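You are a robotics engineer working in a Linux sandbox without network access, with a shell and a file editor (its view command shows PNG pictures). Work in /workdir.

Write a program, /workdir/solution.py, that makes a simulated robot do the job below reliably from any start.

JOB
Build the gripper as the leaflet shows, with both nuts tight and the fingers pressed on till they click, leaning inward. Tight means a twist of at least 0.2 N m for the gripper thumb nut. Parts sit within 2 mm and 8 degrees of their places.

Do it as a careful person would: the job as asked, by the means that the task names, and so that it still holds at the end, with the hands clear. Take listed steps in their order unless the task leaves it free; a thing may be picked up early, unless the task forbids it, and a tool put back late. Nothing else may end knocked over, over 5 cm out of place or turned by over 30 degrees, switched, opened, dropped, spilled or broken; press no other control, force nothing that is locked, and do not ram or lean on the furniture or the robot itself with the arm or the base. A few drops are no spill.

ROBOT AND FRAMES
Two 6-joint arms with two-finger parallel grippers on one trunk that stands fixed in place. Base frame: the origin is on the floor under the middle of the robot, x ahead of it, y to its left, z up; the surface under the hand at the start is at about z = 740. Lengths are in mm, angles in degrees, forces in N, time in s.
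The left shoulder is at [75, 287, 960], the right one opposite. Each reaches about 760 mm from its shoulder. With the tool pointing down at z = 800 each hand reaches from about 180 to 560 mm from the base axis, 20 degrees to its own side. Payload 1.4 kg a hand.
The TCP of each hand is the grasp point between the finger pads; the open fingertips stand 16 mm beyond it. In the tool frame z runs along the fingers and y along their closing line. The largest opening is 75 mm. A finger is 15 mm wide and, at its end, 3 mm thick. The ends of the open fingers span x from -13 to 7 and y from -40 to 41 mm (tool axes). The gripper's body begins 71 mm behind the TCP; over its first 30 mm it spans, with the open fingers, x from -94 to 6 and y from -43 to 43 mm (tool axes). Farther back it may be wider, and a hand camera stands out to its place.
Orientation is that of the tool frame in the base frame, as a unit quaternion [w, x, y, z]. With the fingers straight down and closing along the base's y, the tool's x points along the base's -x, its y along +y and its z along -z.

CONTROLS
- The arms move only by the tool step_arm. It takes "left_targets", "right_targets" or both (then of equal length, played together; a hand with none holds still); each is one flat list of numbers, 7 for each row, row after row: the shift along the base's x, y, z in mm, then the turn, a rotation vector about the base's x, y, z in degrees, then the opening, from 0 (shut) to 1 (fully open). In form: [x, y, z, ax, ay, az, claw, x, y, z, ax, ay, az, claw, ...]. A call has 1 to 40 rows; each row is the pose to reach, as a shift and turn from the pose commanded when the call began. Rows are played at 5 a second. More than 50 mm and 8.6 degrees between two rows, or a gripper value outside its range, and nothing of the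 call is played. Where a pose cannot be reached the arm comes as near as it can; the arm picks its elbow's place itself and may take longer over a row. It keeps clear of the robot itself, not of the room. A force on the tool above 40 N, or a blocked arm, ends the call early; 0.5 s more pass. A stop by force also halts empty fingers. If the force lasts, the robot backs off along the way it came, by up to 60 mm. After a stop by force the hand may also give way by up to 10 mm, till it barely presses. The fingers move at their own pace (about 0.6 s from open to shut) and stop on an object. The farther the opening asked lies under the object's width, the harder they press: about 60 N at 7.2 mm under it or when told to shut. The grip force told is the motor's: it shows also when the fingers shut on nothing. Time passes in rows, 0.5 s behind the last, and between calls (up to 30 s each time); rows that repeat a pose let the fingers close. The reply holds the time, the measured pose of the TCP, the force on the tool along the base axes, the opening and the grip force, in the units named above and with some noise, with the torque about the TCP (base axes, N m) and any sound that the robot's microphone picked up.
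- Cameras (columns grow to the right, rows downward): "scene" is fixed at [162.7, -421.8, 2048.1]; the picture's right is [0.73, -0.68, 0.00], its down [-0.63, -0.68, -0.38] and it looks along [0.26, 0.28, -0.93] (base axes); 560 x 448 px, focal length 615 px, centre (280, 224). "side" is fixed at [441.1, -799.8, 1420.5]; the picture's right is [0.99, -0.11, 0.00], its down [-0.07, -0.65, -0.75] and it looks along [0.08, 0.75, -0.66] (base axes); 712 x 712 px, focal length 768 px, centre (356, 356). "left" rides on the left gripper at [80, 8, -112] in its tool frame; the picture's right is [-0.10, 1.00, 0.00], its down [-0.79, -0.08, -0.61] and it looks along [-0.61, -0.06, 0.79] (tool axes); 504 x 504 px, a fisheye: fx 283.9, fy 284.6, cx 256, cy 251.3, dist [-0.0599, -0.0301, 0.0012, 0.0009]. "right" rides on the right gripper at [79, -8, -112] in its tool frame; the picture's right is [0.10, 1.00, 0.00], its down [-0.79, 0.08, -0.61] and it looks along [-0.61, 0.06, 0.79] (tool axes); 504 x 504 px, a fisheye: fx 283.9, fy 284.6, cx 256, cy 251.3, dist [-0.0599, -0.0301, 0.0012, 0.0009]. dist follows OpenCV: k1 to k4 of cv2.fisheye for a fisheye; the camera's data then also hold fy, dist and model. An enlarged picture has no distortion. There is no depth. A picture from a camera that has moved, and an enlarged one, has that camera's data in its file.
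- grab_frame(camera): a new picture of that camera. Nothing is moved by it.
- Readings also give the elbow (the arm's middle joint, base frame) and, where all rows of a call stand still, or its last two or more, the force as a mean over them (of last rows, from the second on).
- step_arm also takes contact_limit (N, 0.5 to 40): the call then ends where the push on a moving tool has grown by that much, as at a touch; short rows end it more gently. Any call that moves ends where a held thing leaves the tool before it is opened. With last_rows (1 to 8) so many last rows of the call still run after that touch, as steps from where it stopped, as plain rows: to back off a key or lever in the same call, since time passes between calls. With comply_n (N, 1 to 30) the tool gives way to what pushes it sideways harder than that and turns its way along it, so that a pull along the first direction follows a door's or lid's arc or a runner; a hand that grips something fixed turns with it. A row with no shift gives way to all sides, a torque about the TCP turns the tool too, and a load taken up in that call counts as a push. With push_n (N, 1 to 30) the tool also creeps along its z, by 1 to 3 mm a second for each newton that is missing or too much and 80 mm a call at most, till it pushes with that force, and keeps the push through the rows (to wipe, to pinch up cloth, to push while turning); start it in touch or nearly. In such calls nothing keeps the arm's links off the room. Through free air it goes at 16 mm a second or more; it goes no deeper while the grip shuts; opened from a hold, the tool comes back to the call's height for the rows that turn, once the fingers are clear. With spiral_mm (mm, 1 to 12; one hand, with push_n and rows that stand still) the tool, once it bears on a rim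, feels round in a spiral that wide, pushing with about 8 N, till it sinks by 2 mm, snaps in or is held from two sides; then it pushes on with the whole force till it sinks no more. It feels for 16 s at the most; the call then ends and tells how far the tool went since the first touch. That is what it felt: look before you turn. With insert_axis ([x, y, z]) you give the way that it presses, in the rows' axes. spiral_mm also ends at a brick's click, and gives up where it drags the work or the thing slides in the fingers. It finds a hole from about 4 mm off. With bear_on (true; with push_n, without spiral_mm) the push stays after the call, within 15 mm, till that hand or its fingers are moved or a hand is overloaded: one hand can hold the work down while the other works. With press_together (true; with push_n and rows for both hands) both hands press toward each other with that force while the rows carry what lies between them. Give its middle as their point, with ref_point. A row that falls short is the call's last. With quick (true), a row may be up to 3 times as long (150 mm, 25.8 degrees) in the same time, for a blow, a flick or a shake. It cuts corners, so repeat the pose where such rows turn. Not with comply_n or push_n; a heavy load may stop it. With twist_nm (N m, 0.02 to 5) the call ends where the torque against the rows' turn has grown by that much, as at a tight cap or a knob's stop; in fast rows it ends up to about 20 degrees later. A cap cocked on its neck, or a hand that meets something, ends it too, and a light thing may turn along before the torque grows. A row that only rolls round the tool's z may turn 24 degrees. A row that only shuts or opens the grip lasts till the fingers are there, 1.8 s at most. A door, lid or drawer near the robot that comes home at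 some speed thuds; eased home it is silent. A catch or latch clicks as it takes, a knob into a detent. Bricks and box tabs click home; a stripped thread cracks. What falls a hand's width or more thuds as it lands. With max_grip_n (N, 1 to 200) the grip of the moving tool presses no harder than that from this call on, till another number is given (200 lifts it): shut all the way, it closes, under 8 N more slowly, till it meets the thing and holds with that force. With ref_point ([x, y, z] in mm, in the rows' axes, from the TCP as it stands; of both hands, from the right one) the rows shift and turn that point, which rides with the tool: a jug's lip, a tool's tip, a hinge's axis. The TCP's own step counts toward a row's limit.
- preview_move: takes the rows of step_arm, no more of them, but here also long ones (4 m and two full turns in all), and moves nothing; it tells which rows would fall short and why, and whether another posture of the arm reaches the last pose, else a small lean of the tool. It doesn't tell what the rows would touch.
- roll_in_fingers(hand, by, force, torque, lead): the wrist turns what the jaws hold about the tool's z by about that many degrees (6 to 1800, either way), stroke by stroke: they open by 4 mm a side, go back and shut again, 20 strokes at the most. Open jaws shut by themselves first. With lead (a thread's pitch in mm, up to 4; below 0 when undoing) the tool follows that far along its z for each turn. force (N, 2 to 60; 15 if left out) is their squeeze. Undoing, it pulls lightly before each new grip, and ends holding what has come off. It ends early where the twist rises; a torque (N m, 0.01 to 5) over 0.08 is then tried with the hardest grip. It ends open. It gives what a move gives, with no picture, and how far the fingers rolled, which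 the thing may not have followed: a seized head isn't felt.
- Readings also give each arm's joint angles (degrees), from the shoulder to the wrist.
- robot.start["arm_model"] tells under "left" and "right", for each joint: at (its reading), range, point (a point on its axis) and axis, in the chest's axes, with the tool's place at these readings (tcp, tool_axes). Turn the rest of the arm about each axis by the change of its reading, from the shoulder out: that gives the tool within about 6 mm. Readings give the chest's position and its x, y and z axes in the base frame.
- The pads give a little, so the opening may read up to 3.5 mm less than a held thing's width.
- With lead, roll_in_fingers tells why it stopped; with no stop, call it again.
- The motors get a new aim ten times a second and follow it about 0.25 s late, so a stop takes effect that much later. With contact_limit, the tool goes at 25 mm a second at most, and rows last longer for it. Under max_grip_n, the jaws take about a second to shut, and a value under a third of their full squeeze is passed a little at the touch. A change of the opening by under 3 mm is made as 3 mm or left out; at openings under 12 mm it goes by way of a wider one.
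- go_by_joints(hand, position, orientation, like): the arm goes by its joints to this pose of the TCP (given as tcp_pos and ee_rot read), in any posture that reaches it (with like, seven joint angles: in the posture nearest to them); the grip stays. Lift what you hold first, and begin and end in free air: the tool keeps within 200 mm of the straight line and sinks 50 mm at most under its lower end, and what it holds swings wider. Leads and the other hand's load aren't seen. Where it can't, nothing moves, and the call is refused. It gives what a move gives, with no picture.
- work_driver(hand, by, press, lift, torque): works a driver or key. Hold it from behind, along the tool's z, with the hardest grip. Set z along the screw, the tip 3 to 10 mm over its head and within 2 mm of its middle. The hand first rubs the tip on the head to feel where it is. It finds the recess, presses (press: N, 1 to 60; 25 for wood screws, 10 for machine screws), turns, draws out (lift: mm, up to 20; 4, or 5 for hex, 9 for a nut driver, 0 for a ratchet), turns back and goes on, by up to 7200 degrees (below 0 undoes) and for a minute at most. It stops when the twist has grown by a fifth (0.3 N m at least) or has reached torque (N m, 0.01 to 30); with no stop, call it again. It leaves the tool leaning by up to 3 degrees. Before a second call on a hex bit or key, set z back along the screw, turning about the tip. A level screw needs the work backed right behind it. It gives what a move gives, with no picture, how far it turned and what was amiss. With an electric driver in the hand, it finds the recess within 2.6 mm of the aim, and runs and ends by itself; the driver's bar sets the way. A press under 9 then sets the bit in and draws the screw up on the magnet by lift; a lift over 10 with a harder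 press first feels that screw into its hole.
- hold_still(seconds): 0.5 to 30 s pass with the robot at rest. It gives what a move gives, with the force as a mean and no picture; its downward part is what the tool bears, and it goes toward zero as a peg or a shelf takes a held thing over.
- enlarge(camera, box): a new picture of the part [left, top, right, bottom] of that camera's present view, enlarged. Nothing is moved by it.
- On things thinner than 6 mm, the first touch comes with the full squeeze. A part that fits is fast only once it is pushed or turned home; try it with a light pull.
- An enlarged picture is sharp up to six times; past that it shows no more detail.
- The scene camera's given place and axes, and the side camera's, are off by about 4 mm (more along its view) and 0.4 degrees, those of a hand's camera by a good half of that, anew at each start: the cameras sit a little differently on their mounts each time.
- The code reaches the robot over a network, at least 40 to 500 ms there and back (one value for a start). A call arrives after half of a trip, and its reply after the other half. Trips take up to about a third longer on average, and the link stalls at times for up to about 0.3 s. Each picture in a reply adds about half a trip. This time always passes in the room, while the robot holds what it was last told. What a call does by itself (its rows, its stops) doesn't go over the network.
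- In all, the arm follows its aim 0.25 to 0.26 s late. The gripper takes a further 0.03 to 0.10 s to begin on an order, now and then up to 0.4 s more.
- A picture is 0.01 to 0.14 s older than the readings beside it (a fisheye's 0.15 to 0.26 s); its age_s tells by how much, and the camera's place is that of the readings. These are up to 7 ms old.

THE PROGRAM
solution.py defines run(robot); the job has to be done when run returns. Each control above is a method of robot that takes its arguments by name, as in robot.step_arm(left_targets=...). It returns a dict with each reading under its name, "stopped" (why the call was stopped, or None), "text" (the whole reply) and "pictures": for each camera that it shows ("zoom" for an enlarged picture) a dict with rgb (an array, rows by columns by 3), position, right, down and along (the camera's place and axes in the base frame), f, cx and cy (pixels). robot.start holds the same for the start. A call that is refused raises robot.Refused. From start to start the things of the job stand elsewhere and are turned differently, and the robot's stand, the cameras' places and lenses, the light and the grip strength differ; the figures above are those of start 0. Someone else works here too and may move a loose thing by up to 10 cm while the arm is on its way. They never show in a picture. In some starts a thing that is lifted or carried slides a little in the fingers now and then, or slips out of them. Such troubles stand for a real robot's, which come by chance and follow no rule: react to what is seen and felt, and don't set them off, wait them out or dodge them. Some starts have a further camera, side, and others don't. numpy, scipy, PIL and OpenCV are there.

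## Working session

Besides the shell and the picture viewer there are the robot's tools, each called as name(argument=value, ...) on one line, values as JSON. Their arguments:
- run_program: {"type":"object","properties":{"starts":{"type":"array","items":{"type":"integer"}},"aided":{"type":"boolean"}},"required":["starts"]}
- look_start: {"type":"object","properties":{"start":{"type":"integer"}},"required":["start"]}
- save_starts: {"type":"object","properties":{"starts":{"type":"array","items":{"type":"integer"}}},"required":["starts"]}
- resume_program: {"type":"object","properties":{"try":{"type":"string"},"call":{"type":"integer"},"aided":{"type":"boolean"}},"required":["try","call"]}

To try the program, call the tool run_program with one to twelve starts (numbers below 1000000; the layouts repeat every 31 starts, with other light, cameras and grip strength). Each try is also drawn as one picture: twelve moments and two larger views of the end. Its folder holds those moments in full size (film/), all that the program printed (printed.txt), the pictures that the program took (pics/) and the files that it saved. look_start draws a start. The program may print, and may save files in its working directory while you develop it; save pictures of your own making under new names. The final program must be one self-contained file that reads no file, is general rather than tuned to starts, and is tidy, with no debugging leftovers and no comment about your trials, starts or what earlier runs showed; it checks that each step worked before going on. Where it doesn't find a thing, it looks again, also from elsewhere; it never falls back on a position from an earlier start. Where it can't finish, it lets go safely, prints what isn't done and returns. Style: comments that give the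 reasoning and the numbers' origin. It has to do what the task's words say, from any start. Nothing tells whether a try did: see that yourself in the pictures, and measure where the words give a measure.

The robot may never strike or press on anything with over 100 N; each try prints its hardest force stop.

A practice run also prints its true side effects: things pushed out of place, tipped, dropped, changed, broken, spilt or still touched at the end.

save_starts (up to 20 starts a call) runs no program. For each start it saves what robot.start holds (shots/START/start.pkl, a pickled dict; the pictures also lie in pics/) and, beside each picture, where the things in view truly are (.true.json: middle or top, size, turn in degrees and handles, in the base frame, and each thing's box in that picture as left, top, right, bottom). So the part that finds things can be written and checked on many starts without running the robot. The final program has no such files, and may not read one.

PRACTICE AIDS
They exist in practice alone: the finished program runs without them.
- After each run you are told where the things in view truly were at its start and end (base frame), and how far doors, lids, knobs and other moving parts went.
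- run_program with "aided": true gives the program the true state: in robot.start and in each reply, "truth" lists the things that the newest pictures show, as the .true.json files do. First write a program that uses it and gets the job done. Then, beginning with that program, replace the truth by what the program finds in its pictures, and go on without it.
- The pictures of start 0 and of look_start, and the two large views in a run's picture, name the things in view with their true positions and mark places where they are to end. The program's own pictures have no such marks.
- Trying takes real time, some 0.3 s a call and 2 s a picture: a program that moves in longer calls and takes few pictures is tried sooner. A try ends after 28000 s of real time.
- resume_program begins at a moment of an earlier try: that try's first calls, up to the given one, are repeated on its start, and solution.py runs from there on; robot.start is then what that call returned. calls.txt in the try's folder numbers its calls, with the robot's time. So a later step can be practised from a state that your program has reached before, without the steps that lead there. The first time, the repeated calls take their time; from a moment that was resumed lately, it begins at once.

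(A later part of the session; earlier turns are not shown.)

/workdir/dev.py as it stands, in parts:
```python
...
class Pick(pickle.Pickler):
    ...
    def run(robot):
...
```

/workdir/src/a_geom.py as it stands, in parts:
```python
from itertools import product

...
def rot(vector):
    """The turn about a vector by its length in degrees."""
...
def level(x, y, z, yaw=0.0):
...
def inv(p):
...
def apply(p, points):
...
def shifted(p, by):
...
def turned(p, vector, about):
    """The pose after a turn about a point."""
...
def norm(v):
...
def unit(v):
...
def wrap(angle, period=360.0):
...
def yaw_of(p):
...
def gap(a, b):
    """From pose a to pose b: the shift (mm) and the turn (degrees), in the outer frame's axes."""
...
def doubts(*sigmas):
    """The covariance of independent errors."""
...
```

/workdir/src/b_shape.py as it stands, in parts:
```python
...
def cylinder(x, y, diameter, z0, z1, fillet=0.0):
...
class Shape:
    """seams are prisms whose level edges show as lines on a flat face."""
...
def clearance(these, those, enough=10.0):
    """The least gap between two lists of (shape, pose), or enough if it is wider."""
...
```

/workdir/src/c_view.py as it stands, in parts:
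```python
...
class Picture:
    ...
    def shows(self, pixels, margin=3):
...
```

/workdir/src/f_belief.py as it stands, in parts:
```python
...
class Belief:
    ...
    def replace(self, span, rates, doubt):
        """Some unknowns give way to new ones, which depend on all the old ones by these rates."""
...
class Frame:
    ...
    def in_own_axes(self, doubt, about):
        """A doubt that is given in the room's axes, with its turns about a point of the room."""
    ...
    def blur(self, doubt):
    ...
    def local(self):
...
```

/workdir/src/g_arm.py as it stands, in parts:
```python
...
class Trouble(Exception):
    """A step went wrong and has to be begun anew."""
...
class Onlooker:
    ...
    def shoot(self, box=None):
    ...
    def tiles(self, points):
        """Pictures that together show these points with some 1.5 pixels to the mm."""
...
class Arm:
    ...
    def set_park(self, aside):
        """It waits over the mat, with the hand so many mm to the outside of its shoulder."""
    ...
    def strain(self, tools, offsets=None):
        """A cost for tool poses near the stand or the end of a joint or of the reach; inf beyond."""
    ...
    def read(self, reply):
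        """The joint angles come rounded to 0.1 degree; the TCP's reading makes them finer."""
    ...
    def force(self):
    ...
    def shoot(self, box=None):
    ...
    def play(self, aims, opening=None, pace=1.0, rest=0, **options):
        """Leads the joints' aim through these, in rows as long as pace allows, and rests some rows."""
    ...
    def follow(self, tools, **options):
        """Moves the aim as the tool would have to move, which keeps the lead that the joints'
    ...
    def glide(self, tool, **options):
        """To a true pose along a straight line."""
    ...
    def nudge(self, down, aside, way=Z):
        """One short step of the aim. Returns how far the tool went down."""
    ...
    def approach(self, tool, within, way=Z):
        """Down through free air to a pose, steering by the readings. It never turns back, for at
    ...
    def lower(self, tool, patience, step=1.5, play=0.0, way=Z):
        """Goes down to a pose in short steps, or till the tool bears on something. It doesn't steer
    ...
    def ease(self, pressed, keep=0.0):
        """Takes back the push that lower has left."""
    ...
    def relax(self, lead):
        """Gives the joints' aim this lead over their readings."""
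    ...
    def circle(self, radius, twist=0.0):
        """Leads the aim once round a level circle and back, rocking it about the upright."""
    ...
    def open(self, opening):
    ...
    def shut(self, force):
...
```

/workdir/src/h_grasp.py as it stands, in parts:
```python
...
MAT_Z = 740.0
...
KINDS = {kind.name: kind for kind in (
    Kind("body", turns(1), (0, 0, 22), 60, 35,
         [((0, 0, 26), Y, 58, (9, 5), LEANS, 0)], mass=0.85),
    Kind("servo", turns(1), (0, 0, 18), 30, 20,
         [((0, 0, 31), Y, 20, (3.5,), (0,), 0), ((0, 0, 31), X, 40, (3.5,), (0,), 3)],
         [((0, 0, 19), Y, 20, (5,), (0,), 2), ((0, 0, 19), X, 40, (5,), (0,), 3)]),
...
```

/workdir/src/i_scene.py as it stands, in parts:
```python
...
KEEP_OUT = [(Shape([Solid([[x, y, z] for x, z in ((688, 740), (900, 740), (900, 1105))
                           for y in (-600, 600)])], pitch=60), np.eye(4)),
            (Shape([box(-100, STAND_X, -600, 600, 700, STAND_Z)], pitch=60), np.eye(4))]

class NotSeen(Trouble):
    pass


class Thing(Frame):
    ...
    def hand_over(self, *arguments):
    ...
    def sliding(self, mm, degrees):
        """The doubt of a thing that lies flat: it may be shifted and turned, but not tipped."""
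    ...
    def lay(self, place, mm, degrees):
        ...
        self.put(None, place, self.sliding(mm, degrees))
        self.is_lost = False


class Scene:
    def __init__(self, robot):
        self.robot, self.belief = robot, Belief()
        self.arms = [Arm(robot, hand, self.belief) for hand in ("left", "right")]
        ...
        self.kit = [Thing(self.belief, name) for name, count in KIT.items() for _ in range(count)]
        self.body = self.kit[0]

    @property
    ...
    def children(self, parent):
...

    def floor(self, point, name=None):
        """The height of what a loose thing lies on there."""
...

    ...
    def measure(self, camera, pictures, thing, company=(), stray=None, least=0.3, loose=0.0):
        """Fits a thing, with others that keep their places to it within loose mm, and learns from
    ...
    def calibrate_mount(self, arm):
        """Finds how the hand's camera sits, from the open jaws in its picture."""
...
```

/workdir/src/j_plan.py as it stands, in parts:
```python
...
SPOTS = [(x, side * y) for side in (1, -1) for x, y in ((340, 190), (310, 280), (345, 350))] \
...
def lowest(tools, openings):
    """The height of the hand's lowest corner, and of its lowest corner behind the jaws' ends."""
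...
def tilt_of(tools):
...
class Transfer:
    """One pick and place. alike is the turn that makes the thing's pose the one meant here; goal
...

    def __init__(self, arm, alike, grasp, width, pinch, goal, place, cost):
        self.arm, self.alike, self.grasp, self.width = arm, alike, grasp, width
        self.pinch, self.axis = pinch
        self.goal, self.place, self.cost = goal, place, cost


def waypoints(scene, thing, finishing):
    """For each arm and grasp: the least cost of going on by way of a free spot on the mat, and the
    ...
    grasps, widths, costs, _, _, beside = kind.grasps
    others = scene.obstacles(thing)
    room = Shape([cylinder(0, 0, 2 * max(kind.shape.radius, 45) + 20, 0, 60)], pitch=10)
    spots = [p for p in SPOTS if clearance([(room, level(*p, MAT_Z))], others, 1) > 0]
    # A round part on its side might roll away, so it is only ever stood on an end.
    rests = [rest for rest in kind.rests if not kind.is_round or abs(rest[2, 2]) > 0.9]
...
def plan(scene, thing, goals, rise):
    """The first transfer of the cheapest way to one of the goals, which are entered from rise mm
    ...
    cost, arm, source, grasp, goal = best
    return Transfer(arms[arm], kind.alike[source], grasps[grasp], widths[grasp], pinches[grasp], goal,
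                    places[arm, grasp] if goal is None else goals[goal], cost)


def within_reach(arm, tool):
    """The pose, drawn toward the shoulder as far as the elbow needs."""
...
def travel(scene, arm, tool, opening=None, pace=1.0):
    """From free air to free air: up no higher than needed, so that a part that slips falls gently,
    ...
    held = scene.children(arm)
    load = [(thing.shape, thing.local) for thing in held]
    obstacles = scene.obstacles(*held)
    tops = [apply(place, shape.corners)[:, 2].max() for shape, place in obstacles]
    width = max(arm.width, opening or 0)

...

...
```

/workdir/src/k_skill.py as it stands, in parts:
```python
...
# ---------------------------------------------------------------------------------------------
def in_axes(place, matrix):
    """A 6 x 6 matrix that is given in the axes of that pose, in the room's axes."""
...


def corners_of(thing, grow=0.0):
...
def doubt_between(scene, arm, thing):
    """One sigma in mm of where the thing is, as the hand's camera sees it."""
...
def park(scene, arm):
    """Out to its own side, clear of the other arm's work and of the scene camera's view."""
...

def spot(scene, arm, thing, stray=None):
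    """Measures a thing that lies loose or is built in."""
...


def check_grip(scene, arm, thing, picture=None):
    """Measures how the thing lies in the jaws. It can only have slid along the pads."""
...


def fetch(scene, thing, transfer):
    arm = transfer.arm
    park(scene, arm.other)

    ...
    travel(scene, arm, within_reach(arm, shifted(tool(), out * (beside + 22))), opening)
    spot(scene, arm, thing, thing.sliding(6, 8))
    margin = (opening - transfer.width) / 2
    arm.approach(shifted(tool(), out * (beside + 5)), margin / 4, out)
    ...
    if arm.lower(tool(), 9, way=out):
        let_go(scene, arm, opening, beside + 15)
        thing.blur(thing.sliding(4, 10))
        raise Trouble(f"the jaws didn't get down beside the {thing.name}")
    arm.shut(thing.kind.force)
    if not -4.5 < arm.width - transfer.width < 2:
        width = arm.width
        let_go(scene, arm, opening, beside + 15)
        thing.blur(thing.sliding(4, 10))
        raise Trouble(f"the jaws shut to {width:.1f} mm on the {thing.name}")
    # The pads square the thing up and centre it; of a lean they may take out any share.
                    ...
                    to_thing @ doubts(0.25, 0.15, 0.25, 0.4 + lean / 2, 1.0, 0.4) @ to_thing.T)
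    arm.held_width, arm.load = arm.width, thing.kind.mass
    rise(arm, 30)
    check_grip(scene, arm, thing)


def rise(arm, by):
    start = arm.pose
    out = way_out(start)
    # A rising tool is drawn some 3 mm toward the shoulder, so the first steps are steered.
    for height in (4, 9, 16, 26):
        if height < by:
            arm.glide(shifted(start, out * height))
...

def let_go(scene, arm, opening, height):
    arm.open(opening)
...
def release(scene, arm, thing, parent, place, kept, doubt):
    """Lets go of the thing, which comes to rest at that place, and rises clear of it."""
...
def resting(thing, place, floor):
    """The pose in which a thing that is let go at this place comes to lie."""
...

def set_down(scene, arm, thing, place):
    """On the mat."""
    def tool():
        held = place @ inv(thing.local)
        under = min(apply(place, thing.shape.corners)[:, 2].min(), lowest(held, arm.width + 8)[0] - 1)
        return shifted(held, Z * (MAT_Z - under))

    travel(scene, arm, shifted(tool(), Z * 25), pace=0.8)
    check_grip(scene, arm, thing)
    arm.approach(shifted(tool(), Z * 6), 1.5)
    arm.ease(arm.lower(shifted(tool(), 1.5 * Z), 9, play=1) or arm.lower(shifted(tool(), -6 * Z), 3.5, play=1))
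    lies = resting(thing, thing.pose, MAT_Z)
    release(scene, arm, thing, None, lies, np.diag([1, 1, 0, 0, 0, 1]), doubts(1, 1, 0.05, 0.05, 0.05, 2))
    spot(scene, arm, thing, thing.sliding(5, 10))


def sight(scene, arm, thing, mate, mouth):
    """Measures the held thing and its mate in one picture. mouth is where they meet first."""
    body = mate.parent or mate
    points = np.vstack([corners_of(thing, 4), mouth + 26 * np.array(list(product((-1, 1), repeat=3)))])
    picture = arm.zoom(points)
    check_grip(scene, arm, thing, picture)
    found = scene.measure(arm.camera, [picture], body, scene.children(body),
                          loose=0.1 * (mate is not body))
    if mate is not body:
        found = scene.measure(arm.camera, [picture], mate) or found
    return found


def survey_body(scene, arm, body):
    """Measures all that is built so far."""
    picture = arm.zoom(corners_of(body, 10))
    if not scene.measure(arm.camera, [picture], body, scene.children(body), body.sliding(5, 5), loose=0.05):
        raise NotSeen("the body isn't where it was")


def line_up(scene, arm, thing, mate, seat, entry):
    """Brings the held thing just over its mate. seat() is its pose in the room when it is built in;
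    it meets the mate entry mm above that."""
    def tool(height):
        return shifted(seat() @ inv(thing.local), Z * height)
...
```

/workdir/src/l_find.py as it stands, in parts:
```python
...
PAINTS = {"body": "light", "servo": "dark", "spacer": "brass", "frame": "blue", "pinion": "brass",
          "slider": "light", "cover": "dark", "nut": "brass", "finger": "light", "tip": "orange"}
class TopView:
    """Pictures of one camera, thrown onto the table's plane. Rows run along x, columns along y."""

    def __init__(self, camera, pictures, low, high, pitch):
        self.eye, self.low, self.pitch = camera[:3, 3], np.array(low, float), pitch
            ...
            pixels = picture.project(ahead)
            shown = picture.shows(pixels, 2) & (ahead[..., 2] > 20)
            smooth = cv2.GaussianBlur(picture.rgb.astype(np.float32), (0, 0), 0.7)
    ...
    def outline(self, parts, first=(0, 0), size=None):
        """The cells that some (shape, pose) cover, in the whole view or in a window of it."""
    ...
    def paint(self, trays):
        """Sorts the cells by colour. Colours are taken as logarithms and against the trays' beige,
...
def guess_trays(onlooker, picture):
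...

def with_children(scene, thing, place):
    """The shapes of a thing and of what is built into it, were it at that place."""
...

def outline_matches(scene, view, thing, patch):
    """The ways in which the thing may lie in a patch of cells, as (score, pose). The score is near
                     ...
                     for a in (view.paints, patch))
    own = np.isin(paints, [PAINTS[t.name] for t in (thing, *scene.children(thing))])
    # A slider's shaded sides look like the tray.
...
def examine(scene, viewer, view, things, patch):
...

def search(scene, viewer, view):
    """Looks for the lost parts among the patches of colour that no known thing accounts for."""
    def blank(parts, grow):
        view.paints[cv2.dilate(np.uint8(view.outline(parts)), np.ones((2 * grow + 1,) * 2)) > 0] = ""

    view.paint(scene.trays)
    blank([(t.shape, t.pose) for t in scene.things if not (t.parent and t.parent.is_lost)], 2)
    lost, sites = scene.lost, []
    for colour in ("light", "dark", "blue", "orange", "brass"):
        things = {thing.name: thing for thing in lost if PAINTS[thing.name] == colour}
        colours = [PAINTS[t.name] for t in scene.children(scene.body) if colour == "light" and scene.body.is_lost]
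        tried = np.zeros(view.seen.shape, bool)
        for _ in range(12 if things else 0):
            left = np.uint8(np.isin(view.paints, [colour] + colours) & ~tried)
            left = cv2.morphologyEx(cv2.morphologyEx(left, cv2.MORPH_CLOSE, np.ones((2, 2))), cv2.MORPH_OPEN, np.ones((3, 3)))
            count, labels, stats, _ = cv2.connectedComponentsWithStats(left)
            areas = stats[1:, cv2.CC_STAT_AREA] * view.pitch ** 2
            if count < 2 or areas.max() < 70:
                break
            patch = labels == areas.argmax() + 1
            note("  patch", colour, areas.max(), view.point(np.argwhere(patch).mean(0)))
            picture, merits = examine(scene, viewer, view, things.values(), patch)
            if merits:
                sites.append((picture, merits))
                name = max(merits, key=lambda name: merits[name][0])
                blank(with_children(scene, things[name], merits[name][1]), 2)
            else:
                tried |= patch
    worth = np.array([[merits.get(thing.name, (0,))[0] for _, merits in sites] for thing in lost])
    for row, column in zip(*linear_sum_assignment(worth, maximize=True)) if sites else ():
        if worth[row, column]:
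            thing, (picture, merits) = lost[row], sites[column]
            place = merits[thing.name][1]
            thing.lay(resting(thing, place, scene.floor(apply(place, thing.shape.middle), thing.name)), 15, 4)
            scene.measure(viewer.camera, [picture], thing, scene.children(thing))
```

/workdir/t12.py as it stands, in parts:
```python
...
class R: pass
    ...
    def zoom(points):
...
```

```bash
cd /workdir; cp -r src src_bak1; python - <<'E'
def sub(p,pairs):
    s=open(p).read()
    for a,b in pairs:
        assert a in s,(p,a)
        s=s.replace(a,b)
    open(p,'w').write(s)

sub('src/i_scene.py',[
('''        self.body = self.kit[0]
''','''        self.body, self.seats = self.kit[0], {}
'''),
('''    def floor(self''','''    def shapes_of(self, thing, place):
        """A thing and what is built into it as a list of (shape, pose), were it at that place."""
        return [(thing.shape, place)] + [(t.shape, place @ t.local) for t in self.children(thing)]

    def floor(self'''),
('''        self.is_lost = False
''','''        self.is_lost = False

    def lose(self):
        self.put(None, self.pose, np.eye(6))
        self.is_lost = True
'''),
])
sub('src/j_plan.py',[
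('''    load = [(thing.shape, thing.local) for thing in held]
    obstacles = scene.obstacles(*held)
''','''    load = [part for thing in held for part in scene.shapes_of(thing, thing.local)]
    obstacles = scene.obstacles(*held, *(part for thing in held for part in scene.children(thing)))
'''),
('''def waypoints(scene, thing, finishing):''','''def free_spots(scene, thing):
    room = Shape([cylinder(0, 0, 2 * max(thing.shape.radius, 45) + 20, 0, 60)], pitch=10)
    others = scene.obstacles(thing, *scene.children(thing))
    return [p for p in SPOTS if clearance([(room, level(*p, MAT_Z))], others, 1) > 0]


def waypoints(scene, thing, finishing):'''),
('''    others = scene.obstacles(thing)
    room = Shape([cylinder(0, 0, 2 * max(kind.shape.radius, 45) + 20, 0, 60)], pitch=10)
    spots = [p for p in SPOTS if clearance([(room, level(*p, MAT_Z))], others, 1) > 0]
''','''    spots = free_spots(scene, thing)
'''),
('''    def __init__(self, arm, alike, grasp, width, pinch, goal, place, cost):
        self.arm, self.alike, self.grasp, self.width = arm, alike, grasp, width
''','''    def __init__(self, thing, arm, alike, grasp, width, pinch, goal, place, cost):
        self.thing, self.arm, self.alike, self.grasp, self.width = thing, arm, alike, grasp, width
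'''),
("return Transfer(arms[arm],","return Transfer(thing, arms[arm],"),
])
s=open('src/l_find.py').read()
a=s.index("def with_children"); b=s.index("def outline_matches"); s=s[:a]+s[b:]
s=s.replace("with_children(scene, ","scene.shapes_of(")
a=s.index("def search(")
s=s[:a]+'''def search(scene, viewer, view):
    """Looks for the lost parts among the patches of colour that no known thing accounts for."""
    def blank(thing, place, colours):
        covered = cv2.dilate(np.uint8(view.outline(scene.shapes_of(thing, place))), np.ones((5, 5)))
        view.paints[(covered > 0) & np.isin(view.paints, colours)] = ""

    if view.is_mat.sum() < 2000:
        return
    view.paint(scene.trays)
    for thing in scene.children(None):
        blank(thing, thing.pose, ["light", "dark", *colours_of(scene, thing)])
    lost, sites = scene.lost, []
    for colour in dict.fromkeys(PAINTS[thing.name] for thing in lost):
        things = {thing.name: thing for thing in lost if PAINTS[thing.name] == colour}
        colours = [c for thing in things.values() for c in colours_of(scene, thing)]
        tried = np.zeros(view.seen.shape, bool)
        for _ in range(25):
            left = cv2.medianBlur(np.uint8(np.isin(view.paints, colours) & ~tried), 3)
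            left = cv2.morphologyEx(left, cv2.MORPH_OPEN, np.ones((3, 3)))
            count, labels, stats, _ = cv2.connectedComponentsWithStats(left)
            areas = stats[1:, cv2.CC_STAT_AREA] * view.pitch ** 2
            if count < 2 or areas.max() < 70:      # a third of what a spacer covers
                break
            patch = labels == areas.argmax() + 1
            note("  patch", colour, areas.max(), view.point(np.argwhere(patch).mean(0)))
            picture, merits = examine(scene, viewer, view, things.values(), patch)
            if merits:
                sites.append((picture, merits))
                name = max(merits, key=lambda name: merits[name][0])
                blank(things[name], merits[name][1], ["light", "dark", *colours])
            else:
                tried |= patch
    worth = np.array([[merits.get(thing.name, (0,))[0] for _, merits in sites] for thing in lost])
    for row, column in zip(*linear_sum_assignment(worth, maximize=True)) if sites else ():
        if worth[row, column]:
            thing, (picture, merits) = lost[row], sites[column]
            place = merits[thing.name][1]
            floor = scene.floor(apply(place, thing.shape.middle), thing.name)
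            thing.lay(resting(thing, place, floor), 15, 4)
            if not scene.measure(viewer.camera, [picture], thing, scene.children(thing)):
                thing.lose()
            note("FOUND", thing.name, worth[row, column], thing.pose[:3, 3], thing.pose[2, :3], yaw_of(thing.pose))


def table_of(scene):
    """The corners of the part of the mat on which things may lie."""
    middle = np.mean([tray.pose[1, 3] for tray in scene.trays])
    return np.array([200, middle - 560]), np.array([690, middle + 560])


def search_from_hand(scene, arm):
    view = TopView(arm.camera.pose, [arm.shoot()], *table_of(scene), 1.0, farthest=520)
    search(scene, arm, view)


def viewpoint(arm, point, height, unlike=None):
    """The easiest upright tool pose over a point, turned well away from another pose if so asked."""
    tools = np.array([within_reach(arm, level(*point[:2], height, yaw) @ pose(turn=rot(Y * 180)))
                      for yaw in range(0, 360, 15)])
    costs = arm.strain(tools) + np.linalg.norm(tools[:, :2, 3] - point[:2], axis=1) / 10
    costs += 2 * (tools[:, :3, 0] @ (arm.pose if unlike is None else -unlike)[:3, 0] * -1)
    return tools[costs.argmin()] if np.isfinite(costs.min()) else None


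def find_trays(scene):
    for onlooker in scene.onlookers:
        if any(tray.is_lost for tray in scene.trays):
            for tray, place in zip(scene.trays, guess_trays(onlooker, onlooker.shoot())):
                if tray.is_lost:
                    tray.lay(place, 15, 3)
                    picture = onlooker.zoom(corners_of(tray, 20))
                    tray.is_lost = not scene.measure(onlooker.camera, [picture], tray, least=0.35)


def survey(scene):
    """Checks that all loose things lie where they are thought to, and looks for those that don't."""
    for arm in scene.arms:
        park(scene, arm)
    first = scene.onlookers[0]
    for thing in scene.trays + scene.children(None):
        if not thing.is_lost and not scene.measure(first.camera, [first.zoom(corners_of(thing, 25))], thing,
                                                   scene.children(thing), thing.sliding(4, 6), LEAST_QUALITY):
            thing.lose()
    find_trays(scene)
    low, high = table_of(scene)
    points = np.array(list(product(*map(np.linspace, low, high, (25, 55)), [MAT_Z])))
    for onlooker in scene.onlookers:
        if scene.lost:
            search(scene, onlooker, TopView(onlooker.camera.pose, onlooker.tiles(points), low, high, 1.0))


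def search_with_hands(scene):
    """From over the place where a lost part was last, and then from over all the table."""
    low, high = table_of(scene)
    last = [thing.pose[:2, 3] for thing in scene.lost if thing.pose[2, 3] > 0]
    for point in last + list(product((500, 300), np.linspace(low[1] + 200, high[1] - 200, 5))):
        arm = scene.arms[int(point[1] < 0)]
        tool = viewpoint(arm, np.array(point), 930)
        if scene.lost and tool is not None:
            park(scene, arm.other)
            travel(scene, arm, tool, MOST_OPENING)
            search_from_hand(scene, arm)
'''
s=s.replace('''def outline_matches(''','''def colours_of(scene, thing):
    return [PAINTS[t.name] for t in (thing, *scene.children(thing))]


def outline_matches(''')
s=s.replace("own = np.isin(paints, [PAINTS[t.name] for t in (thing, *scene.children(thing))])","own = np.isin(paints, colours_of(scene, thing))")
s=s.replace("def __init__(self, camera, pictures, low, high, pitch):","def __init__(self, camera, pictures, low, high, pitch, farthest=np.inf):")
s=s.replace("shown = picture.shows(pixels, 2) & (ahead[..., 2] > 20)","shown = picture.shows(pixels, 2) & (ahead[..., 2] > 20) & (np.linalg.norm(ahead, axis=-1) < farthest)")
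open('src/l_find.py','w').write(s)

s=open('src/k_skill.py').read()
s=s.replace('''def in_axes(''','''LEAST_QUALITY = 0.42      # a part that is there gets 0.46 or more, bare ground under 0.3
SLIDING = ("slider", "finger", "tip")


def in_axes(''')
a=s.index("def spot("); b=s.index("def check_grip")
s=s[:a]+'''def spot(scene, arm, thing, stray=None, least=0.3):
    """Measures a thing that lies loose."""
    margin = min(3 * doubt_between(scene, arm, thing), 40) + (6 if stray is None else 16)
    picture = arm.zoom(corners_of(thing, margin))
    if not scene.measure(arm.camera, [picture], thing, scene.children(thing), stray, least):
        thing.lose()
        raise NotSeen(f"the {thing.name} isn't where it was")


'''+s[b:]
s=s.replace('''def fetch(scene, thing, transfer):
    arm = transfer.arm
''','''def grip(scene, transfer):
    arm, thing = transfer.arm, transfer.thing
''')
s=s.replace("    spot(scene, arm, thing, thing.sliding(6, 8))\n","    spot(scene, arm, thing, thing.sliding(6, 8), LEAST_QUALITY)\n")
s=s.replace('''        let_go(scene, arm, opening, beside + 15)
        thing.blur(thing.sliding(4, 10))
        raise Trouble(f"the jaws didn't''','''        thing.lose()
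        raise Trouble(f"the jaws didn't''')
s=s.replace('''        width = arm.width
        let_go(scene, arm, opening, beside + 15)
        thing.blur(thing.sliding(4, 10))
        raise Trouble(f"the jaws shut to {width:.1f} mm''','''        thing.lose()
        raise Trouble(f"the jaws shut to {arm.width:.1f} mm''')
s=s.replace('''thing.kind.mass
    rise(arm, 30)
    check_grip(scene, arm, thing)
''','''thing.kind.mass


def lift(scene, arm, thing):
    """Straight up till it is free, also of the body's studs."""
    for _ in range(4):
        rise(arm, 30)
        check_grip(scene, arm, thing)
        if thing is scene.body or clearance([(thing.shape, thing.pose)], [(scene.body.shape, scene.body.pose)]) > 4:
            break
''')
s=s.replace("def let_go(scene, arm, opening, height):","def let_go(arm, opening, height):").replace("let_go(scene, arm,","let_go(arm,")
a=s.index("def set_down(")
s=s[:a]+'''def set_down(scene, arm, thing, place):
    """On the mat."""
    def tool():
        held = place @ inv(thing.local)
        under = min(apply(place, thing.shape.corners)[:, 2].min(), lowest(held, arm.width + 8)[0] - 1)
        return shifted(held, Z * (MAT_Z - under))

    travel(scene, arm, shifted(tool(), Z * 25), pace=0.8)
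    check_grip(scene, arm, thing)
    arm.approach(shifted(tool(), Z * 6), 1.5)
    arm.ease(arm.lower(shifted(tool(), 1.5 * Z), 9, play=1) or arm.lower(shifted(tool(), -6 * Z), 3.5, play=1))
    lies = resting(thing, thing.pose, MAT_Z)
    release(scene, arm, thing, None, lies, np.diag([1, 1, 0, 0, 0, 1]), doubts(1, 1, 0.05, 0.05, 0.05, 2))
    spot(scene, arm, thing, thing.sliding(5, 10), LEAST_QUALITY)


def put_aside(scene, arm, thing):
    """On a free spot of the mat, by feel alone: it may not lie in the jaws as it is thought to."""
    lift_by = top_of_body(scene) + 15 - corners_of(thing)[:, 2].min()
    if thing is not scene.body and norm((thing.pose - scene.body.pose)[:2, 3]) < 170 and lift_by > 0:
        rise(arm, lift_by)
    here = arm.pose
    under = here[2, 3] - min(apply(thing.pose, thing.shape.corners)[:, 2].min(), lowest(here, arm.width + 8)[0])
    tools = np.array([level(*spot, MAT_Z + under, yaw) @ pose(turn=here[:3, :3])
                      for spot in free_spots(scene, thing) for yaw in range(-180, 180, 20)])
    costs = arm.strain(tools) + [norm(gap(here, tool) * [1, 1, 0, 2, 2, 2]) / 100 for tool in tools]
    tool = tools[costs.argmin()]
    travel(scene, arm, shifted(tool, Z * 35), pace=0.8)
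    arm.ease(arm.lower(shifted(tool, -5 * Z), 8, 3, 1.5))


def top_of_body(scene):
    return max(corners_of(t)[:, 2].max() for t in (scene.body, *scene.children(scene.body)))


def survey_body(scene, arm):
    """Measures all that is built so far, and then each part that can run along the guide."""
    body = scene.body
    parts = scene.children(body)
    picture = arm.zoom(np.vstack([corners_of(t, 10) for t in (body, *parts)]))
    if not scene.measure(arm.camera, [picture], body, parts, body.sliding(5, 5), loose=0.05):
        body.lose()
        raise NotSeen("the body isn't where it was")
    for part in parts:
        if part.name in SLIDING:
            scene.measure(arm.camera, [picture], part, stray=along_guide(scene, part, 2), loose=0.05)


def along_guide(scene, part, mm):
    way = np.r_[scene.body.pose[:3, 0] @ part.pose[:3, :3], 0, 0, 0]
    return mm ** 2 * np.outer(way, way)


def sight(scene, arm, thing, seat, mouth):
    """Measures the held thing and its mate in one picture. mouth is where they meet."""
    body, mate = scene.body, seat.mate
    points = np.vstack([corners_of(thing, 4), mouth + 26 * np.array(list(product((-1, 1), repeat=3)))])
    picture = arm.zoom(points)
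    check_grip(scene, arm, thing, picture)
    scene.measure(arm.camera, [picture], body, scene.children(body), loose=0.1 * (mate is not body))
    if mate is not body:
        mate.blur(along_guide(scene, mate, 0.3 * (mate.name in SLIDING)))
        scene.measure(arm.camera, [picture], mate)


def line_up(scene, arm, thing, seat):
    """Brings the held thing just over its mate."""
    def tool(height):
        return shifted(seat.pose @ inv(thing.local), Z * height)

    # From beside the seat the held thing hides little, and two lines of sight give the height.
    entry, aside = seat.entry, unit(tool(0)[:3, 1] * [1, 1, 0])
    aside = min((aside, -aside), key=lambda way: arm.strain(shifted(tool(entry + 30), 55 * way)))
    over = max(top_of_body(scene) - seat.pose[2, 3], entry) + 18
    travel(scene, arm, within_reach(arm, shifted(tool(over), 55 * aside)), pace=0.8)
    survey_body(scene, arm)
    check_grip(scene, arm, thing)
    arm.glide(tool(over))
    for height, within in ((entry + 14, 1.5), (entry + 4, 0.6)):
        arm.approach(tool(height), within)
        sight(scene, arm, thing, seat, seat.pose[:3, 3] + Z * entry)
    arm.approach(tool(entry + 2), 0.35)


def height_after_touch(scene, arm, thing, seat):
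    """Looks how far the held thing is over its seat. A touch may have shifted it and the body."""
    thing.blur(thing.in_own_axes(in_axes(arm.pose, doubts(0.4, 0.05, 0.8, 0.3, 1.5, 0.3)), arm.pose[:3, 3]))
    scene.body.blur(scene.body.sliding(0.3, 0.3))
    sight(scene, arm, thing, seat, thing.pose[:3, 3])
    note("touched", thing.name, gap(seat.pose, thing.pose))
    return seat.miss(thing)[2]


def slip_in(scene, arm, thing, seat):
    """Lowers the lined-up thing with a light push till it is deep enough. Where it catches, the
    hand feels round in wider and wider circles. The push stays."""
    for radius in (1.5, 2.5, 3.5, 5, 0):
        pressed = arm.lower(shifted(seat.pose @ inv(thing.local), Z * (seat.entry - 3.5)), 6)
        if not pressed:
            # From here on the mate guides it.
            inside = shifted(arm.pose, -Z * seat.miss(thing)[2])
            pressed = (arm.lower(shifted(inside, 2 * Z), 10, 3.5, 0.5)
                       or arm.lower(shifted(inside, -4 * Z), 5, play=0.5))
        if height_after_touch(scene, arm, thing, seat) < seat.enough:
            return True
        if radius:
            arm.circle(radius, 2.0)
            arm.ease(pressed, keep=2)
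    return False


def fit_in(scene, arm, thing, seat):
    """Tells the lead of the joints' aim at which the hand bears on nothing."""
    for _ in range(3):
        if not seat.guides(thing):
            line_up(scene, arm, thing, seat)
        free = arm.aim - arm.q
        if slip_in(scene, arm, thing, seat):
            return free
        arm.relax(free)
        rise(arm, seat.entry + 20 - seat.miss(thing)[2])
    raise Trouble(f"the {thing.name} doesn't go in")


def press_home(arm, most, has_clicked):
    """Pushes harder and harder, keeping the tool upright, till it clicks or most N are reached."""
    start = arm.pose
    arm.shut(HARDEST_GRIP)
    for _ in range(25):
        was_home = has_clicked()
        arm.nudge(4, arm.miss(start)[1])
        note("press", arm.force[2], gap(start, arm.pose), arm.width)
        if was_home or arm.force[2] > most:
            break


def note(*words):
    pass
'''
s=s.replace('SLIDING = (','HARDEST_GRIP = 200\nSLIDING = (')
open('src/k_skill.py','w').write(s)
E
cat > src/m_job.py <<'E'
from l_find import *
# ---------------------------------------------------------------------------------------------
# The job
# ---------------------------------------------------------------------------------------------
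BENCH = (320.0, 0.0)      # here both hands reach all of the gripper with their tools upright
SLIDER_X = 26.0           # where the leaflet shows the sliders' posts
THREAD, PITCH = 7.4, 1.25      # a nut rests this far over the cover till its thread takes
# The leaflet's steps in their order: the part, how many, what it goes on, its place in the frame of
# that, how far over this place the two first meet, and the most N that it is pressed on with.
STEPS = [("servo", 1, "body", (-10, 0, 16), 24, 0),
         ("spacer", 2, "body", (STUD_X, 0, 40), 48.3, 0),
         ("frame", 1, "body", (0, 0, 52), 36.3, 0),
         ("pinion", 1, "servo", (10, 0, 42), 10.5, 0),
         ("slider", 2, "frame", (0, 0, 6), 10.5, 0),
         ("cover", 1, "body", (0, 0, 68.6), 20.2, 0),
         ("nut", 2, "body", (STUD_X, 0, 74.6 + THREAD), 13.7 - THREAD, 0),
         ("finger", 2, "slider", (0, 0, 18), 12.8, 32),
         ("tip", 2, "finger", (-8, 0, 36), 21, 22)]


class Seat:
    """The place of one part. side tells the body's two ends apart; part is what has been put there."""

    def __init__(self, scene, side, name, mate, offset, entry, push):
        self.scene, self.side, self.name, self.mate_name = scene, side, name, mate
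        self.offset, self.entry, self.push = np.array(offset, float), entry, push
        # From this height a part drops home by itself, or is guided well enough to be pressed on.
        self.enough = entry - 4 if push or name == "nut" else 4.5
        self.alike, self.part, self.arm, self.has_clicked, self.turned = np.eye(4), None, None, False, 0.0

    def built(self, name, side=1):
        return (self.scene.seats.get((name, side)) or self.scene.seats[name, 1]).part

    @property
    def mate(self):
        return self.scene.body if self.mate_name == "body" else self.built(self.mate_name, self.side)

    @property
    def plain(self):
        body, mate = self.scene.body.pose, self.mate.pose
        if self.mate_name == "body":
            return body @ pose(self.offset * [self.side, 1, 1])
        if self.name == "pinion":
            # Square to the frame, its teeth take the sliders just where they belong.
            return pose(apply(mate, self.offset), self.built("frame").pose[:3, :3])
        if self.name == "slider":
            guide = mate @ level(*self.offset, 180 * (mate[:3, 0] @ body[:3, 0] * self.side < 0))
            gear = inv(guide) @ self.built("pinion").pose
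            # The first one's teeth go between the pinion's, whose pitch circle has a radius of 12;
            # the second has to mirror the first.
            out = (SLIDER_X - 12 * np.radians(wrap(yaw_of(gear), 22.5)) if self.side > 0
                   else gear[0, 3] - (inv(guide) @ self.built("slider").pose)[0, 3])
            return guide @ level(gear[0, 3] + out, 0, 0)
        return mate @ pose(self.offset)

    @property
    def pose(self):
        return self.plain @ self.alike

    @property
    def alikes(self):
        return [alike for alike in KINDS[self.name].alike if alike[2, 2] > 0]

    def miss(self, thing):
        return thing.pose[:3, 3] - self.plain[:3, 3]

    def guides(self, thing):
        """Whether the thing is far enough in to go nowhere else."""
        return norm(self.miss(thing)[:2]) < 2 and self.miss(thing)[2] < self.entry - 3.5


def orient(scene, arm):
    """At first the hand may be 30 mm from where it is read. A wide view of all things ties it to them."""
    tray = scene.trays[arm.side < 0]
    park(scene, arm.other)
    for x, z in ((400, 960), (470, 890)):
        turn = rot(Z * 20 * arm.side * (z < 900)) @ rot(Y * 170)
        travel(scene, arm, within_reach(arm, pose((x, 0.8 * tray.pose[1, 3], z), turn)), MOST_OPENING)
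        if not scene.measure(arm.camera, [arm.shoot()], tray, scene.things, loose=1.0, least=0.2):
            raise NotSeen("the trays aren't seen from the hand")


def get_ready(scene):
    first = scene.onlookers[0]
    places = guess_trays(first, first.shoot())
    middle = np.mean([place[1, 3] for place in places])
    # A wall stands 600 mm to the left of the trays' middle, and a forearm needs 150 mm.
    scene.fixtures = KEEP_OUT + [(WALL, level(0, middle + 585, MAT_Z))]
    for arm in scene.arms:
        arm.set_park(np.clip(arm.side * middle + 450 - abs(arm.chain.shoulder[1]), 40, 175))
    survey(scene)
    for arm in scene.arms:
        scene.calibrate_mount(arm)
        orient(scene, arm)


def bring(scene, name, goals, rise):
    """Gets a loose part into a hand that can take it to one of the goals. Tells the last transfer."""
    if any(thing.name == name for thing in scene.lost):
        search_with_hands(scene)
    things = [thing for thing in scene.children(None) if thing.name == name]
    if not things:
        raise NotSeen(f"no {name} is seen")
    # One that has come to lie on the body has to go first.
    things = [thing for thing in things if corners_of(thing)[:, 2].min() > MAT_Z + 20] or things
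    for _ in range(5):
        transfers = [plan(scene, thing, goals, rise) for thing in things]
        transfer = min(filter(None, transfers), key=lambda transfer: transfer.cost, default=None)
        if transfer is None:
            for thing in things:
                thing.lose()
            raise Trouble(f"neither hand can take the {name}")
        thing, things = transfer.thing, [transfer.thing]
        note("PLAN", thing.name, transfer.arm.hand, "cost", transfer.cost, "width", transfer.width, "goal", transfer.goal, "tilt", tilt_of(thing.pose @ transfer.alike @ transfer.grasp), tilt_of(transfer.place @ transfer.grasp))
        grip(scene, transfer)
        lift(scene, transfer.arm, thing)
        if transfer.goal is not None:
            return transfer
        set_down(scene, transfer.arm, thing, transfer.place)
    raise Trouble(f"the {name} doesn't come to lie as planned")


def fetch_body(scene):
    """Sets it on the bench, if it isn't there and can still be gripped from above."""
    body = scene.body
    is_there = norm(body.pose[:2, 3] - BENCH) < 35 and abs(wrap(yaw_of(body.pose) - 90, 180)) < 25
    if body.is_lost or not is_there and not any(part.name == "finger" for part in scene.children(body)):
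        transfer = bring(scene, "body", [level(*BENCH, MAT_Z, yaw) for yaw in (90, -90)], 10)
        set_down(scene, transfer.arm, body, transfer.place)


def take(scene, seat):
    transfer = bring(scene, seat.name, [seat.plain @ alike for alike in seat.alikes], seat.entry)
    seat.arm, seat.alike, seat.has_clicked = transfer.arm, seat.alikes[transfer.goal], False
    mark(scene, "held " + seat.name)
    return transfer.thing


def take_again(scene, seat):
    """Grips the part where it has stuck."""
    thing = seat.part
    transfer = plan(scene, thing, [seat.plain @ alike for alike in seat.alikes], 0)
    if transfer is None:
        raise Trouble(f"neither hand can take the {seat.name}")
    seat.part, seat.arm = None, transfer.arm
    grip(scene, transfer)
    check_grip(scene, seat.arm, thing)
    seat.alike = min(seat.alikes, key=lambda alike: norm(gap(seat.plain @ alike, thing.pose)[3:]))
    return thing


def put_in(scene, seat, thing):
    arm = seat.arm
    arm.heard.clear()

    def has_clicked():
        seat.has_clicked |= any("snap" in line or "click" in line for line in arm.heard)
        return seat.has_clicked

    free = fit_in(scene, arm, thing, seat)
    if seat.push:
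        press_home(arm, seat.push, has_clicked)
        has_clicked()
    arm.relax(free)
    seat.part = thing
    release(scene, arm, thing, scene.body, seat.pose, np.zeros((6, 6)), doubts(0.3, 0.3, 0.2, 0.3, 0.3, 0.5))


def look_at_seat(scene, seat, unlike=None):
    """Measures the part in its seat; with unlike, from another side than that tool pose does."""
    arm, thing = seat.arm, seat.part
    if unlike is not None or norm((arm.pose - seat.pose)[:2, 3]) > 50:
        park(scene, arm.other)
        tool = viewpoint(arm, seat.pose[:3, 3], top_of_body(scene) + JAW_END + 22, unlike)
        travel(scene, arm, arm.pose if tool is None else tool, MOST_OPENING)
    survey_body(scene, arm)
    stray = doubts(0.3, 0.3, max(4, seat.entry / 3), 1.5, 1.5, 1.5) + along_guide(scene, thing, 2 * (seat.name in SLIDING))
    picture = arm.zoom(corners_of(thing, 22))
    return scene.measure(arm.camera, [picture], thing, stray=stray, least=LEAST_QUALITY)


def is_seated(scene, seat):
    """The job allows 2 mm. One view can't tell a rise from a shift, so a doubtful one gets a second."""
    thing, is_seen = seat.part, False
    for unlike, most in ((None, 1.0), (seat.arm.pose, 1.5)):
        is_seen |= bool(look_at_seat(scene, seat, unlike))
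        miss = seat.miss(thing)
        note("BUILT", thing.name, is_seen, gap(seat.pose, thing.pose), seat.has_clicked)
        # A slider may run with the pinion, but the second must not be a tooth (4.7 mm) off the first.
        if is_seen and miss[2] < most and norm(miss[:2]) < (4 if seat.name == "slider" and seat.side > 0 else 2.3):
            return True
    if not is_seen:
        seat.part = None
        thing.lose()
        raise NotSeen(f"the {seat.name} isn't seen in its place")
    return False


def build_in(scene, seat):
    if seat.part is None:
        put_in(scene, seat, take(scene, seat))
    for tries_left in (2, 1, 0):
        # A finger that looks home but wasn't heard to click gets one more push.
        if is_seated(scene, seat) and (seat.name != "finger" or seat.has_clicked or tries_left < 2):
            return
        if tries_left:
            thing = take_again(scene, seat)
            if not seat.guides(thing):
                lift(scene, seat.arm, thing)
            put_in(scene, seat, thing)
    raise Trouble(f"the {seat.name} doesn't sit right")


# ----- the nuts

def nut_grip(seat, yaw, height):
    """The upright tool with its jaws' ends that far over a nut's seat."""
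    return level(*seat.plain[:3, 3], yaw) @ pose((PAD_X, 0, height + JAW_END), rot(Y * 180))


def stroke_range(seat):
    """The yaws at the two ends of the longest clockwise stroke that the arm can make there."""
    yaws = np.arange(0, -720, -5.0)
    fine = seat.arm.strain(np.array([nut_grip(seat, yaw, 8) for yaw in yaws])) < 2
    runs = np.split(np.arange(len(yaws)), np.flatnonzero(np.diff(fine)) + 1)
    longest = max(runs, key=lambda run: len(run) * fine[run[0]])
    if not fine[longest[0]] or len(longest) < 12:
        raise Trouble("the hand can't turn the nut there")
    return yaws[longest[0]], max(yaws[longest[-1]], yaws[longest[0]] - 240)


def turn_nut(seat, by, pace=1.0, **options):
    """Clockwise about the stud. Tells if the twist stopped it."""
    arm = seat.arm
    start, count = arm.pose, int(np.ceil(by / (0.9 * ROW_DEGREES * pace)))
    try:
        arm.follow([shifted(turned(start, -Z * angle, seat.plain[:3, 3]), -Z * PITCH * angle / 360)
                    for angle in np.linspace(0, by, count + 1)[1:]], pace=pace, **options)
    except Stopped:
        return True
    finally:
        seat.turned += wrap(yaw_of(start) - yaw_of(arm.pose) - 130) + 130
    return False


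def start_nut(scene, seat):
    """Sets a nut on its stud and gives it the first turn while the push lasts."""
    nut = take(scene, seat)
    first, last = stroke_range(seat)
    seat.alike = min(seat.alikes, key=lambda alike: norm(gap(seat.plain @ alike @ inv(nut.local),
                                                             nut_grip(seat, first - 8, 0))[3:]))
    free = fit_in(scene, seat.arm, nut, seat)
    seat.turned = 0.0
    turn_nut(seat, first - last - 16)
    seat.arm.relax(free)
    seat.part = nut
    nut.hand_over(scene.body, shifted(seat.plain, -0.5 * Z), np.zeros((6, 6)), doubts(0.1, 0.1, 1, 0.3, 0.3, 0.01))


def regrip_nut(scene, seat, first):
    """Opens, swings back to the yaw first, and shuts on the nut again."""
    arm, nut, body = seat.arm, seat.part, scene.body
    over = seat.miss(nut)[2] + 16
    if norm((arm.pose - nut.pose)[:2, 3]) > 15:
        park(scene, arm.other)
        travel(scene, arm, nut_grip(seat, first, over + 15), 40)
        survey_body(scene, arm)
    else:
        arm.open(40)
        arm.glide(shifted(arm.pose, Z * 12))
        back = (first + 30 - (yaw_of(arm.pose) - 180)) % 360 - 30
        yaws = np.linspace(first - back, first, int(abs(back) / (1.8 * ROW_DEGREES)) + 2)[1:]
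        arm.follow([nut_grip(seat, yaw, over) for yaw in yaws], pace=2)
    nut.blur(doubts(0.01, 0.01, 0.5, 0.01, 0.01, 0.01))
    body.blur(body.sliding(1, 1))
    picture = arm.zoom(corners_of(nut, 25))
    rest = [thing for thing in scene.children(body) if thing is not nut]
    if not scene.measure(arm.camera, [picture], body, rest, body.sliding(3, 3), loose=0.1):
        raise NotSeen("the body isn't seen under the nut")
    if not scene.measure(arm.camera, [picture], nut, stray=doubts(0.01, 0.01, 2, 0.01, 0.01, 0.01)):
        seat.part = None
        nut.lose()
        raise NotSeen("the nut isn't seen on its stud")
    arm.approach(nut_grip(seat, first, seat.miss(nut)[2] + 5), 1.5)
    arm.shut(HARDEST_GRIP)
    note("NUT", seat.miss(nut), "body", body.pose[:2, 3], yaw_of(body.pose), arm.width)
    if not 20 < arm.width < 28:
        raise Trouble("the jaws missed the nut")


def tighten(seat):
    """Turns in short steps. The wrist's friction reads as 0.1 N m, so the 0.2 N m that are asked
    for are safely passed at 0.36; from about 0.5 on the whole gripper turns on the mat."""
    twists = []
    while len(twists) < 16 and not (len(twists) > 2 and np.mean(twists[-3:]) > 0.48):
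        turn_nut(seat, 3)
        twists.append(seat.arm.twist)
        note("more", seat.turned, seat.arm.twist, seat.arm.force)
    return np.convolve(twists, np.ones(3) / 3, "valid").max() > 0.36


def screw_on(scene, seat):
    if seat.part is None:
        start_nut(scene, seat)
    arm, is_snug = seat.arm, False
    first, last = stroke_range(seat)
    for _ in range(int(12 * 360 / (first - last))):      # twice the six turns that it takes
        mark(scene, "stroke")
        regrip_nut(scene, seat, first)
        if is_snug:
            free = arm.aim - arm.q
            is_tight = tighten(seat)
            arm.relax(free)
            if is_tight:
                break
            is_snug = False
        else:
            is_snug = turn_nut(seat, first - last, 2, twist_nm=0.25)
            # A stop before the last turn comes from the arm's own friction.
            is_snug &= seat.turned > 5 * 360 or seat.miss(seat.part)[2] < 2.5 - THREAD
            is_snug |= seat.turned > 7 * 360
            note("stroke", is_snug, seat.turned, arm.twist, arm.force)
    else:
        raise Trouble("the nut doesn't get tight")
    let_go(arm, 40, 35)
    look_at_seat(scene, seat)
    note("NUT END", seat.miss(seat.part), seat.turned, "body", scene.body.pose[:2, 3], yaw_of(scene.body.pose))
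    if seat.turned < 5 * 360 and seat.miss(seat.part)[2] > 1.5 - THREAD:
        raise Trouble("the nut is tight before it is down")


# ----- the last look

def centre_fingers(scene, seat):
    """Pressing on may have run the sliders along their guide. The jaws serve as a gauge: they shut
    on the two tips from outside, or open between them, to the width that these should have."""
    arm, body = seat.arm, scene.body
    tips = [seat.built("tip", side) for side in (1, -1)]
    tip_x = SLIDER_X + seat.offset[0]

    def tool(flip, height):
        return body.pose @ level(0, 0, tips[0].local[2, 3] + 26 + height, flip) @ pose(
            (PAD_X, 0, JAW_END), rot(Y * 180))

    flip = min((90, -90), key=lambda flip: arm.strain(tool(flip, 25)))
    for tries_left in (2, 1, 0):
        park(scene, arm.other)
        travel(scene, arm, tool(flip, 25), MOST_OPENING)
        survey_body(scene, arm)
        picture = arm.zoom(np.vstack([corners_of(tip, 15) for tip in tips]))
        for tip in tips:
            tip.blur(along_guide(scene, tip, 1))
            scene.measure(arm.camera, [picture], tip)
        off = np.mean([abs(tip.local[0, 3]) for tip in tips]) - tip_x
        note("CENTRE", off, [tip.local[:3, 3] for tip in tips])
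        if abs(off) < (0.8 if tries_left else 1.5):
            return
        if tries_left:
            # A tip is 13.6 mm thick, and a jaw 3.4 mm where it meets one.
            gauge = 2 * tip_x + 13.6 if off > 0 else 2 * tip_x - 13.6 - 2 * 3.4
            clear = gauge + 2 * off + 6 * np.sign(off)
            arm.open(clear)
            arm.approach(tool(flip, 4), 0.5)
            arm.approach(tool(flip, -7), 0.4)
            arm.open(gauge)
            let_go(arm, gauge + 6 * np.sign(off), 30)
            for part in scene.children(body):
                if part.name in SLIDING:
                    part.nominal = shifted(part.nominal, -X * off * np.sign(part.local[0, 3]))
    raise Trouble("the sliders don't sit at their places")


# ----- when something goes wrong

def clear_hand(scene, arm):
    """Puts down what the hand still holds, opens it and takes it up."""
    for thing in scene.children(arm):
        try:
            arm.play([arm.q], rest=3)
            put_aside(scene, arm, thing)
        except Trouble as trouble:
            print(f"  ({trouble})")
        seats = [seat for seat in scene.seats.values() if seat.name == thing.name and seat.arm is arm
                 and seat.part is None and norm(seat.miss(thing)[:2]) < 3]
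        if seats:
            # Right over its seat, it may well have dropped into it.
            seats[0].part = thing
            thing.hand_over(scene.body, seats[0].pose, np.zeros((6, 6)), doubts(0.3, 0.3, 0.2, 0.3, 0.3, 0.5))
        else:
            thing.lose()
    if norm(gap(arm.pose, arm.parked)[:3]) > 40:
        arm.held_width = None
        let_go(arm, max(arm.opening, arm.width + 12), max(885 - lowest(arm.pose, arm.width)[0], 10))
        if scene.lost and not scene.trays[0].is_lost:
            arm.open(MOST_OPENING)
            search_from_hand(scene, arm)


def insist(scene, step, *arguments):
    """Does a step. After trouble it clears the hands, looks at all things anew and begins again."""
    troubles = (Trouble, scene.robot.Refused)
    for tries_left in range(5, -1, -1):
        try:
            return step(scene, *arguments)
        except troubles as trouble:
            print(trouble)
            note("TROUBLE", trouble)
            mark(scene, "trouble")
        for remedy in (*(partial(clear_hand, arm=arm) for arm in scene.arms), survey):
            try:
                remedy(scene)
            except troubles as trouble:
                print(f"  ({trouble})")
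                note("TROUBLE2", trouble)
    raise Trouble("it failed six times")


def mount(scene, seat):
    fetch_body(scene)
    (screw_on if seat.name == "nut" else build_in)(scene, seat)


def park_both(scene):
    for arm in scene.arms:
        park(scene, arm)


def agenda(scene):
    for name, count, *how in STEPS:
        for side in (1, -1)[:count]:
            scene.seats.setdefault((name, side), Seat(scene, side, name, *how))
    return ([("finding the parts", get_ready)]
            + [(f"{name} {1 + (side < 0)}", mount, seat) for (name, side), seat in scene.seats.items()]
            + [("centring the sliders", centre_fingers, scene.seats["tip", -1]), ("parking the hands", park_both)])


def work(scene, first=0):
    steps = agenda(scene)
    for number, (label, *step) in list(enumerate(steps))[first:]:
        mark(scene, "step %d %s" % (number, label))
        try:
            insist(scene, *step)
        except Trouble:
            print("Not done:", ", ".join(label for label, *_ in steps[number:-1]))
            return
    print("The gripper is built.")


def mark(scene, label):
    pass
E
python - <<'E'
def sub(p,pairs):
    s=open(p).read()
    for a,b in pairs:
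        assert a in s,(p,a)
        s=s.replace(a,b)
    open(p,'w').write(s)
sub('/workdir/src/a_geom.py',[("from itertools import product","from functools import partial\nfrom itertools import product")])
sub('/workdir/src/i_scene.py',[('''

class NotSeen''','''WALL = Shape([box(0, 900, 0, 50, 0, 600)], pitch=60)


class NotSeen''')])
E
python -c "import dev"; sed -n 1,25p src/i_scene.py; python t12.py 1 23 306
```

```text
from h_grasp import *
# ---------------------------------------------------------------------------------------------
# The things on the table, and how they are measured with a camera
# ---------------------------------------------------------------------------------------------
KIT = {"body": 1, "servo": 1, "spacer": 2, "frame": 1, "pinion": 1, "slider": 2, "cover": 1, "nut": 2,
       "finger": 2, "tip": 2}
TRAY_FLOOR = 4.0
RIM = Shape([box(-120, 120, -125, 125, 0, 12)], [box(-116, 116, -121, 121, -1, 13)], pitch=4)
# In the right tray the cover lies on two rails, 8 mm over the floor.
RAILS_Y, RAILS_HIGH = 72.0, 8.0
RAILS = Shape([box(x - 3, x + 3, RAILS_Y - 27, RAILS_Y + 27, 4, 4 + RAILS_HIGH) for x in (-50, 50)], pitch=4)
# Room kept free round the leaflet, which leans back 30 degrees behind the trays, and the robot's stand.
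KEEP_OUT = [(Shape([Solid([[x, y, z] for x, z in ((688, 740), (900, 740), (900, 1105))
                           for y in (-600, 600)])], pitch=60), np.eye(4)),
            (Shape([box(-100, STAND_X, -600, 600, 700, STAND_Z)], pitch=60), np.eye(4))]
WALL = Shape([box(0, 900, 0, 50, 0, 600)], pitch=60)


class NotSeen(Trouble):
    pass


class Thing(Frame):
    """A part or a tray. Its parent is None (it lies loose), an arm, or the body it is built into."""

1 17s lost [] off [0.68 4.27] bod 1/0 ser 1/0 spa 1/3 spa 1/0 fra 1/0 pin 1/0 sli 1/0 sli 1/0 cov 1/0 nut 0/5 nut 1/0 fin 1/0 fin 0/0 tip 0/0 tip 0/2
23 22s lost [] off [ 3.26 -3.57] bod 0/0 ser 1/0 spa 1/3 spa 1/0 fra 1/0 pin 1/0 sli 1/1 sli 1/0 cov 2/0 nut 2/3 nut 2/2 fin 1/0 fin 1/1 tip 2/0 tip 2/0
306 17s lost [] off [-1.05 -6.6 ] bod 0/0 ser 1/1 spa 3/4 spa 3/4 fra 2/0 pin 2/0 sli 1/1 sli 2/0 cov 1/0 nut 1/3 nut 1/5 fin 1/0 fin 1/0 tip 2/1 tip 1/4
```

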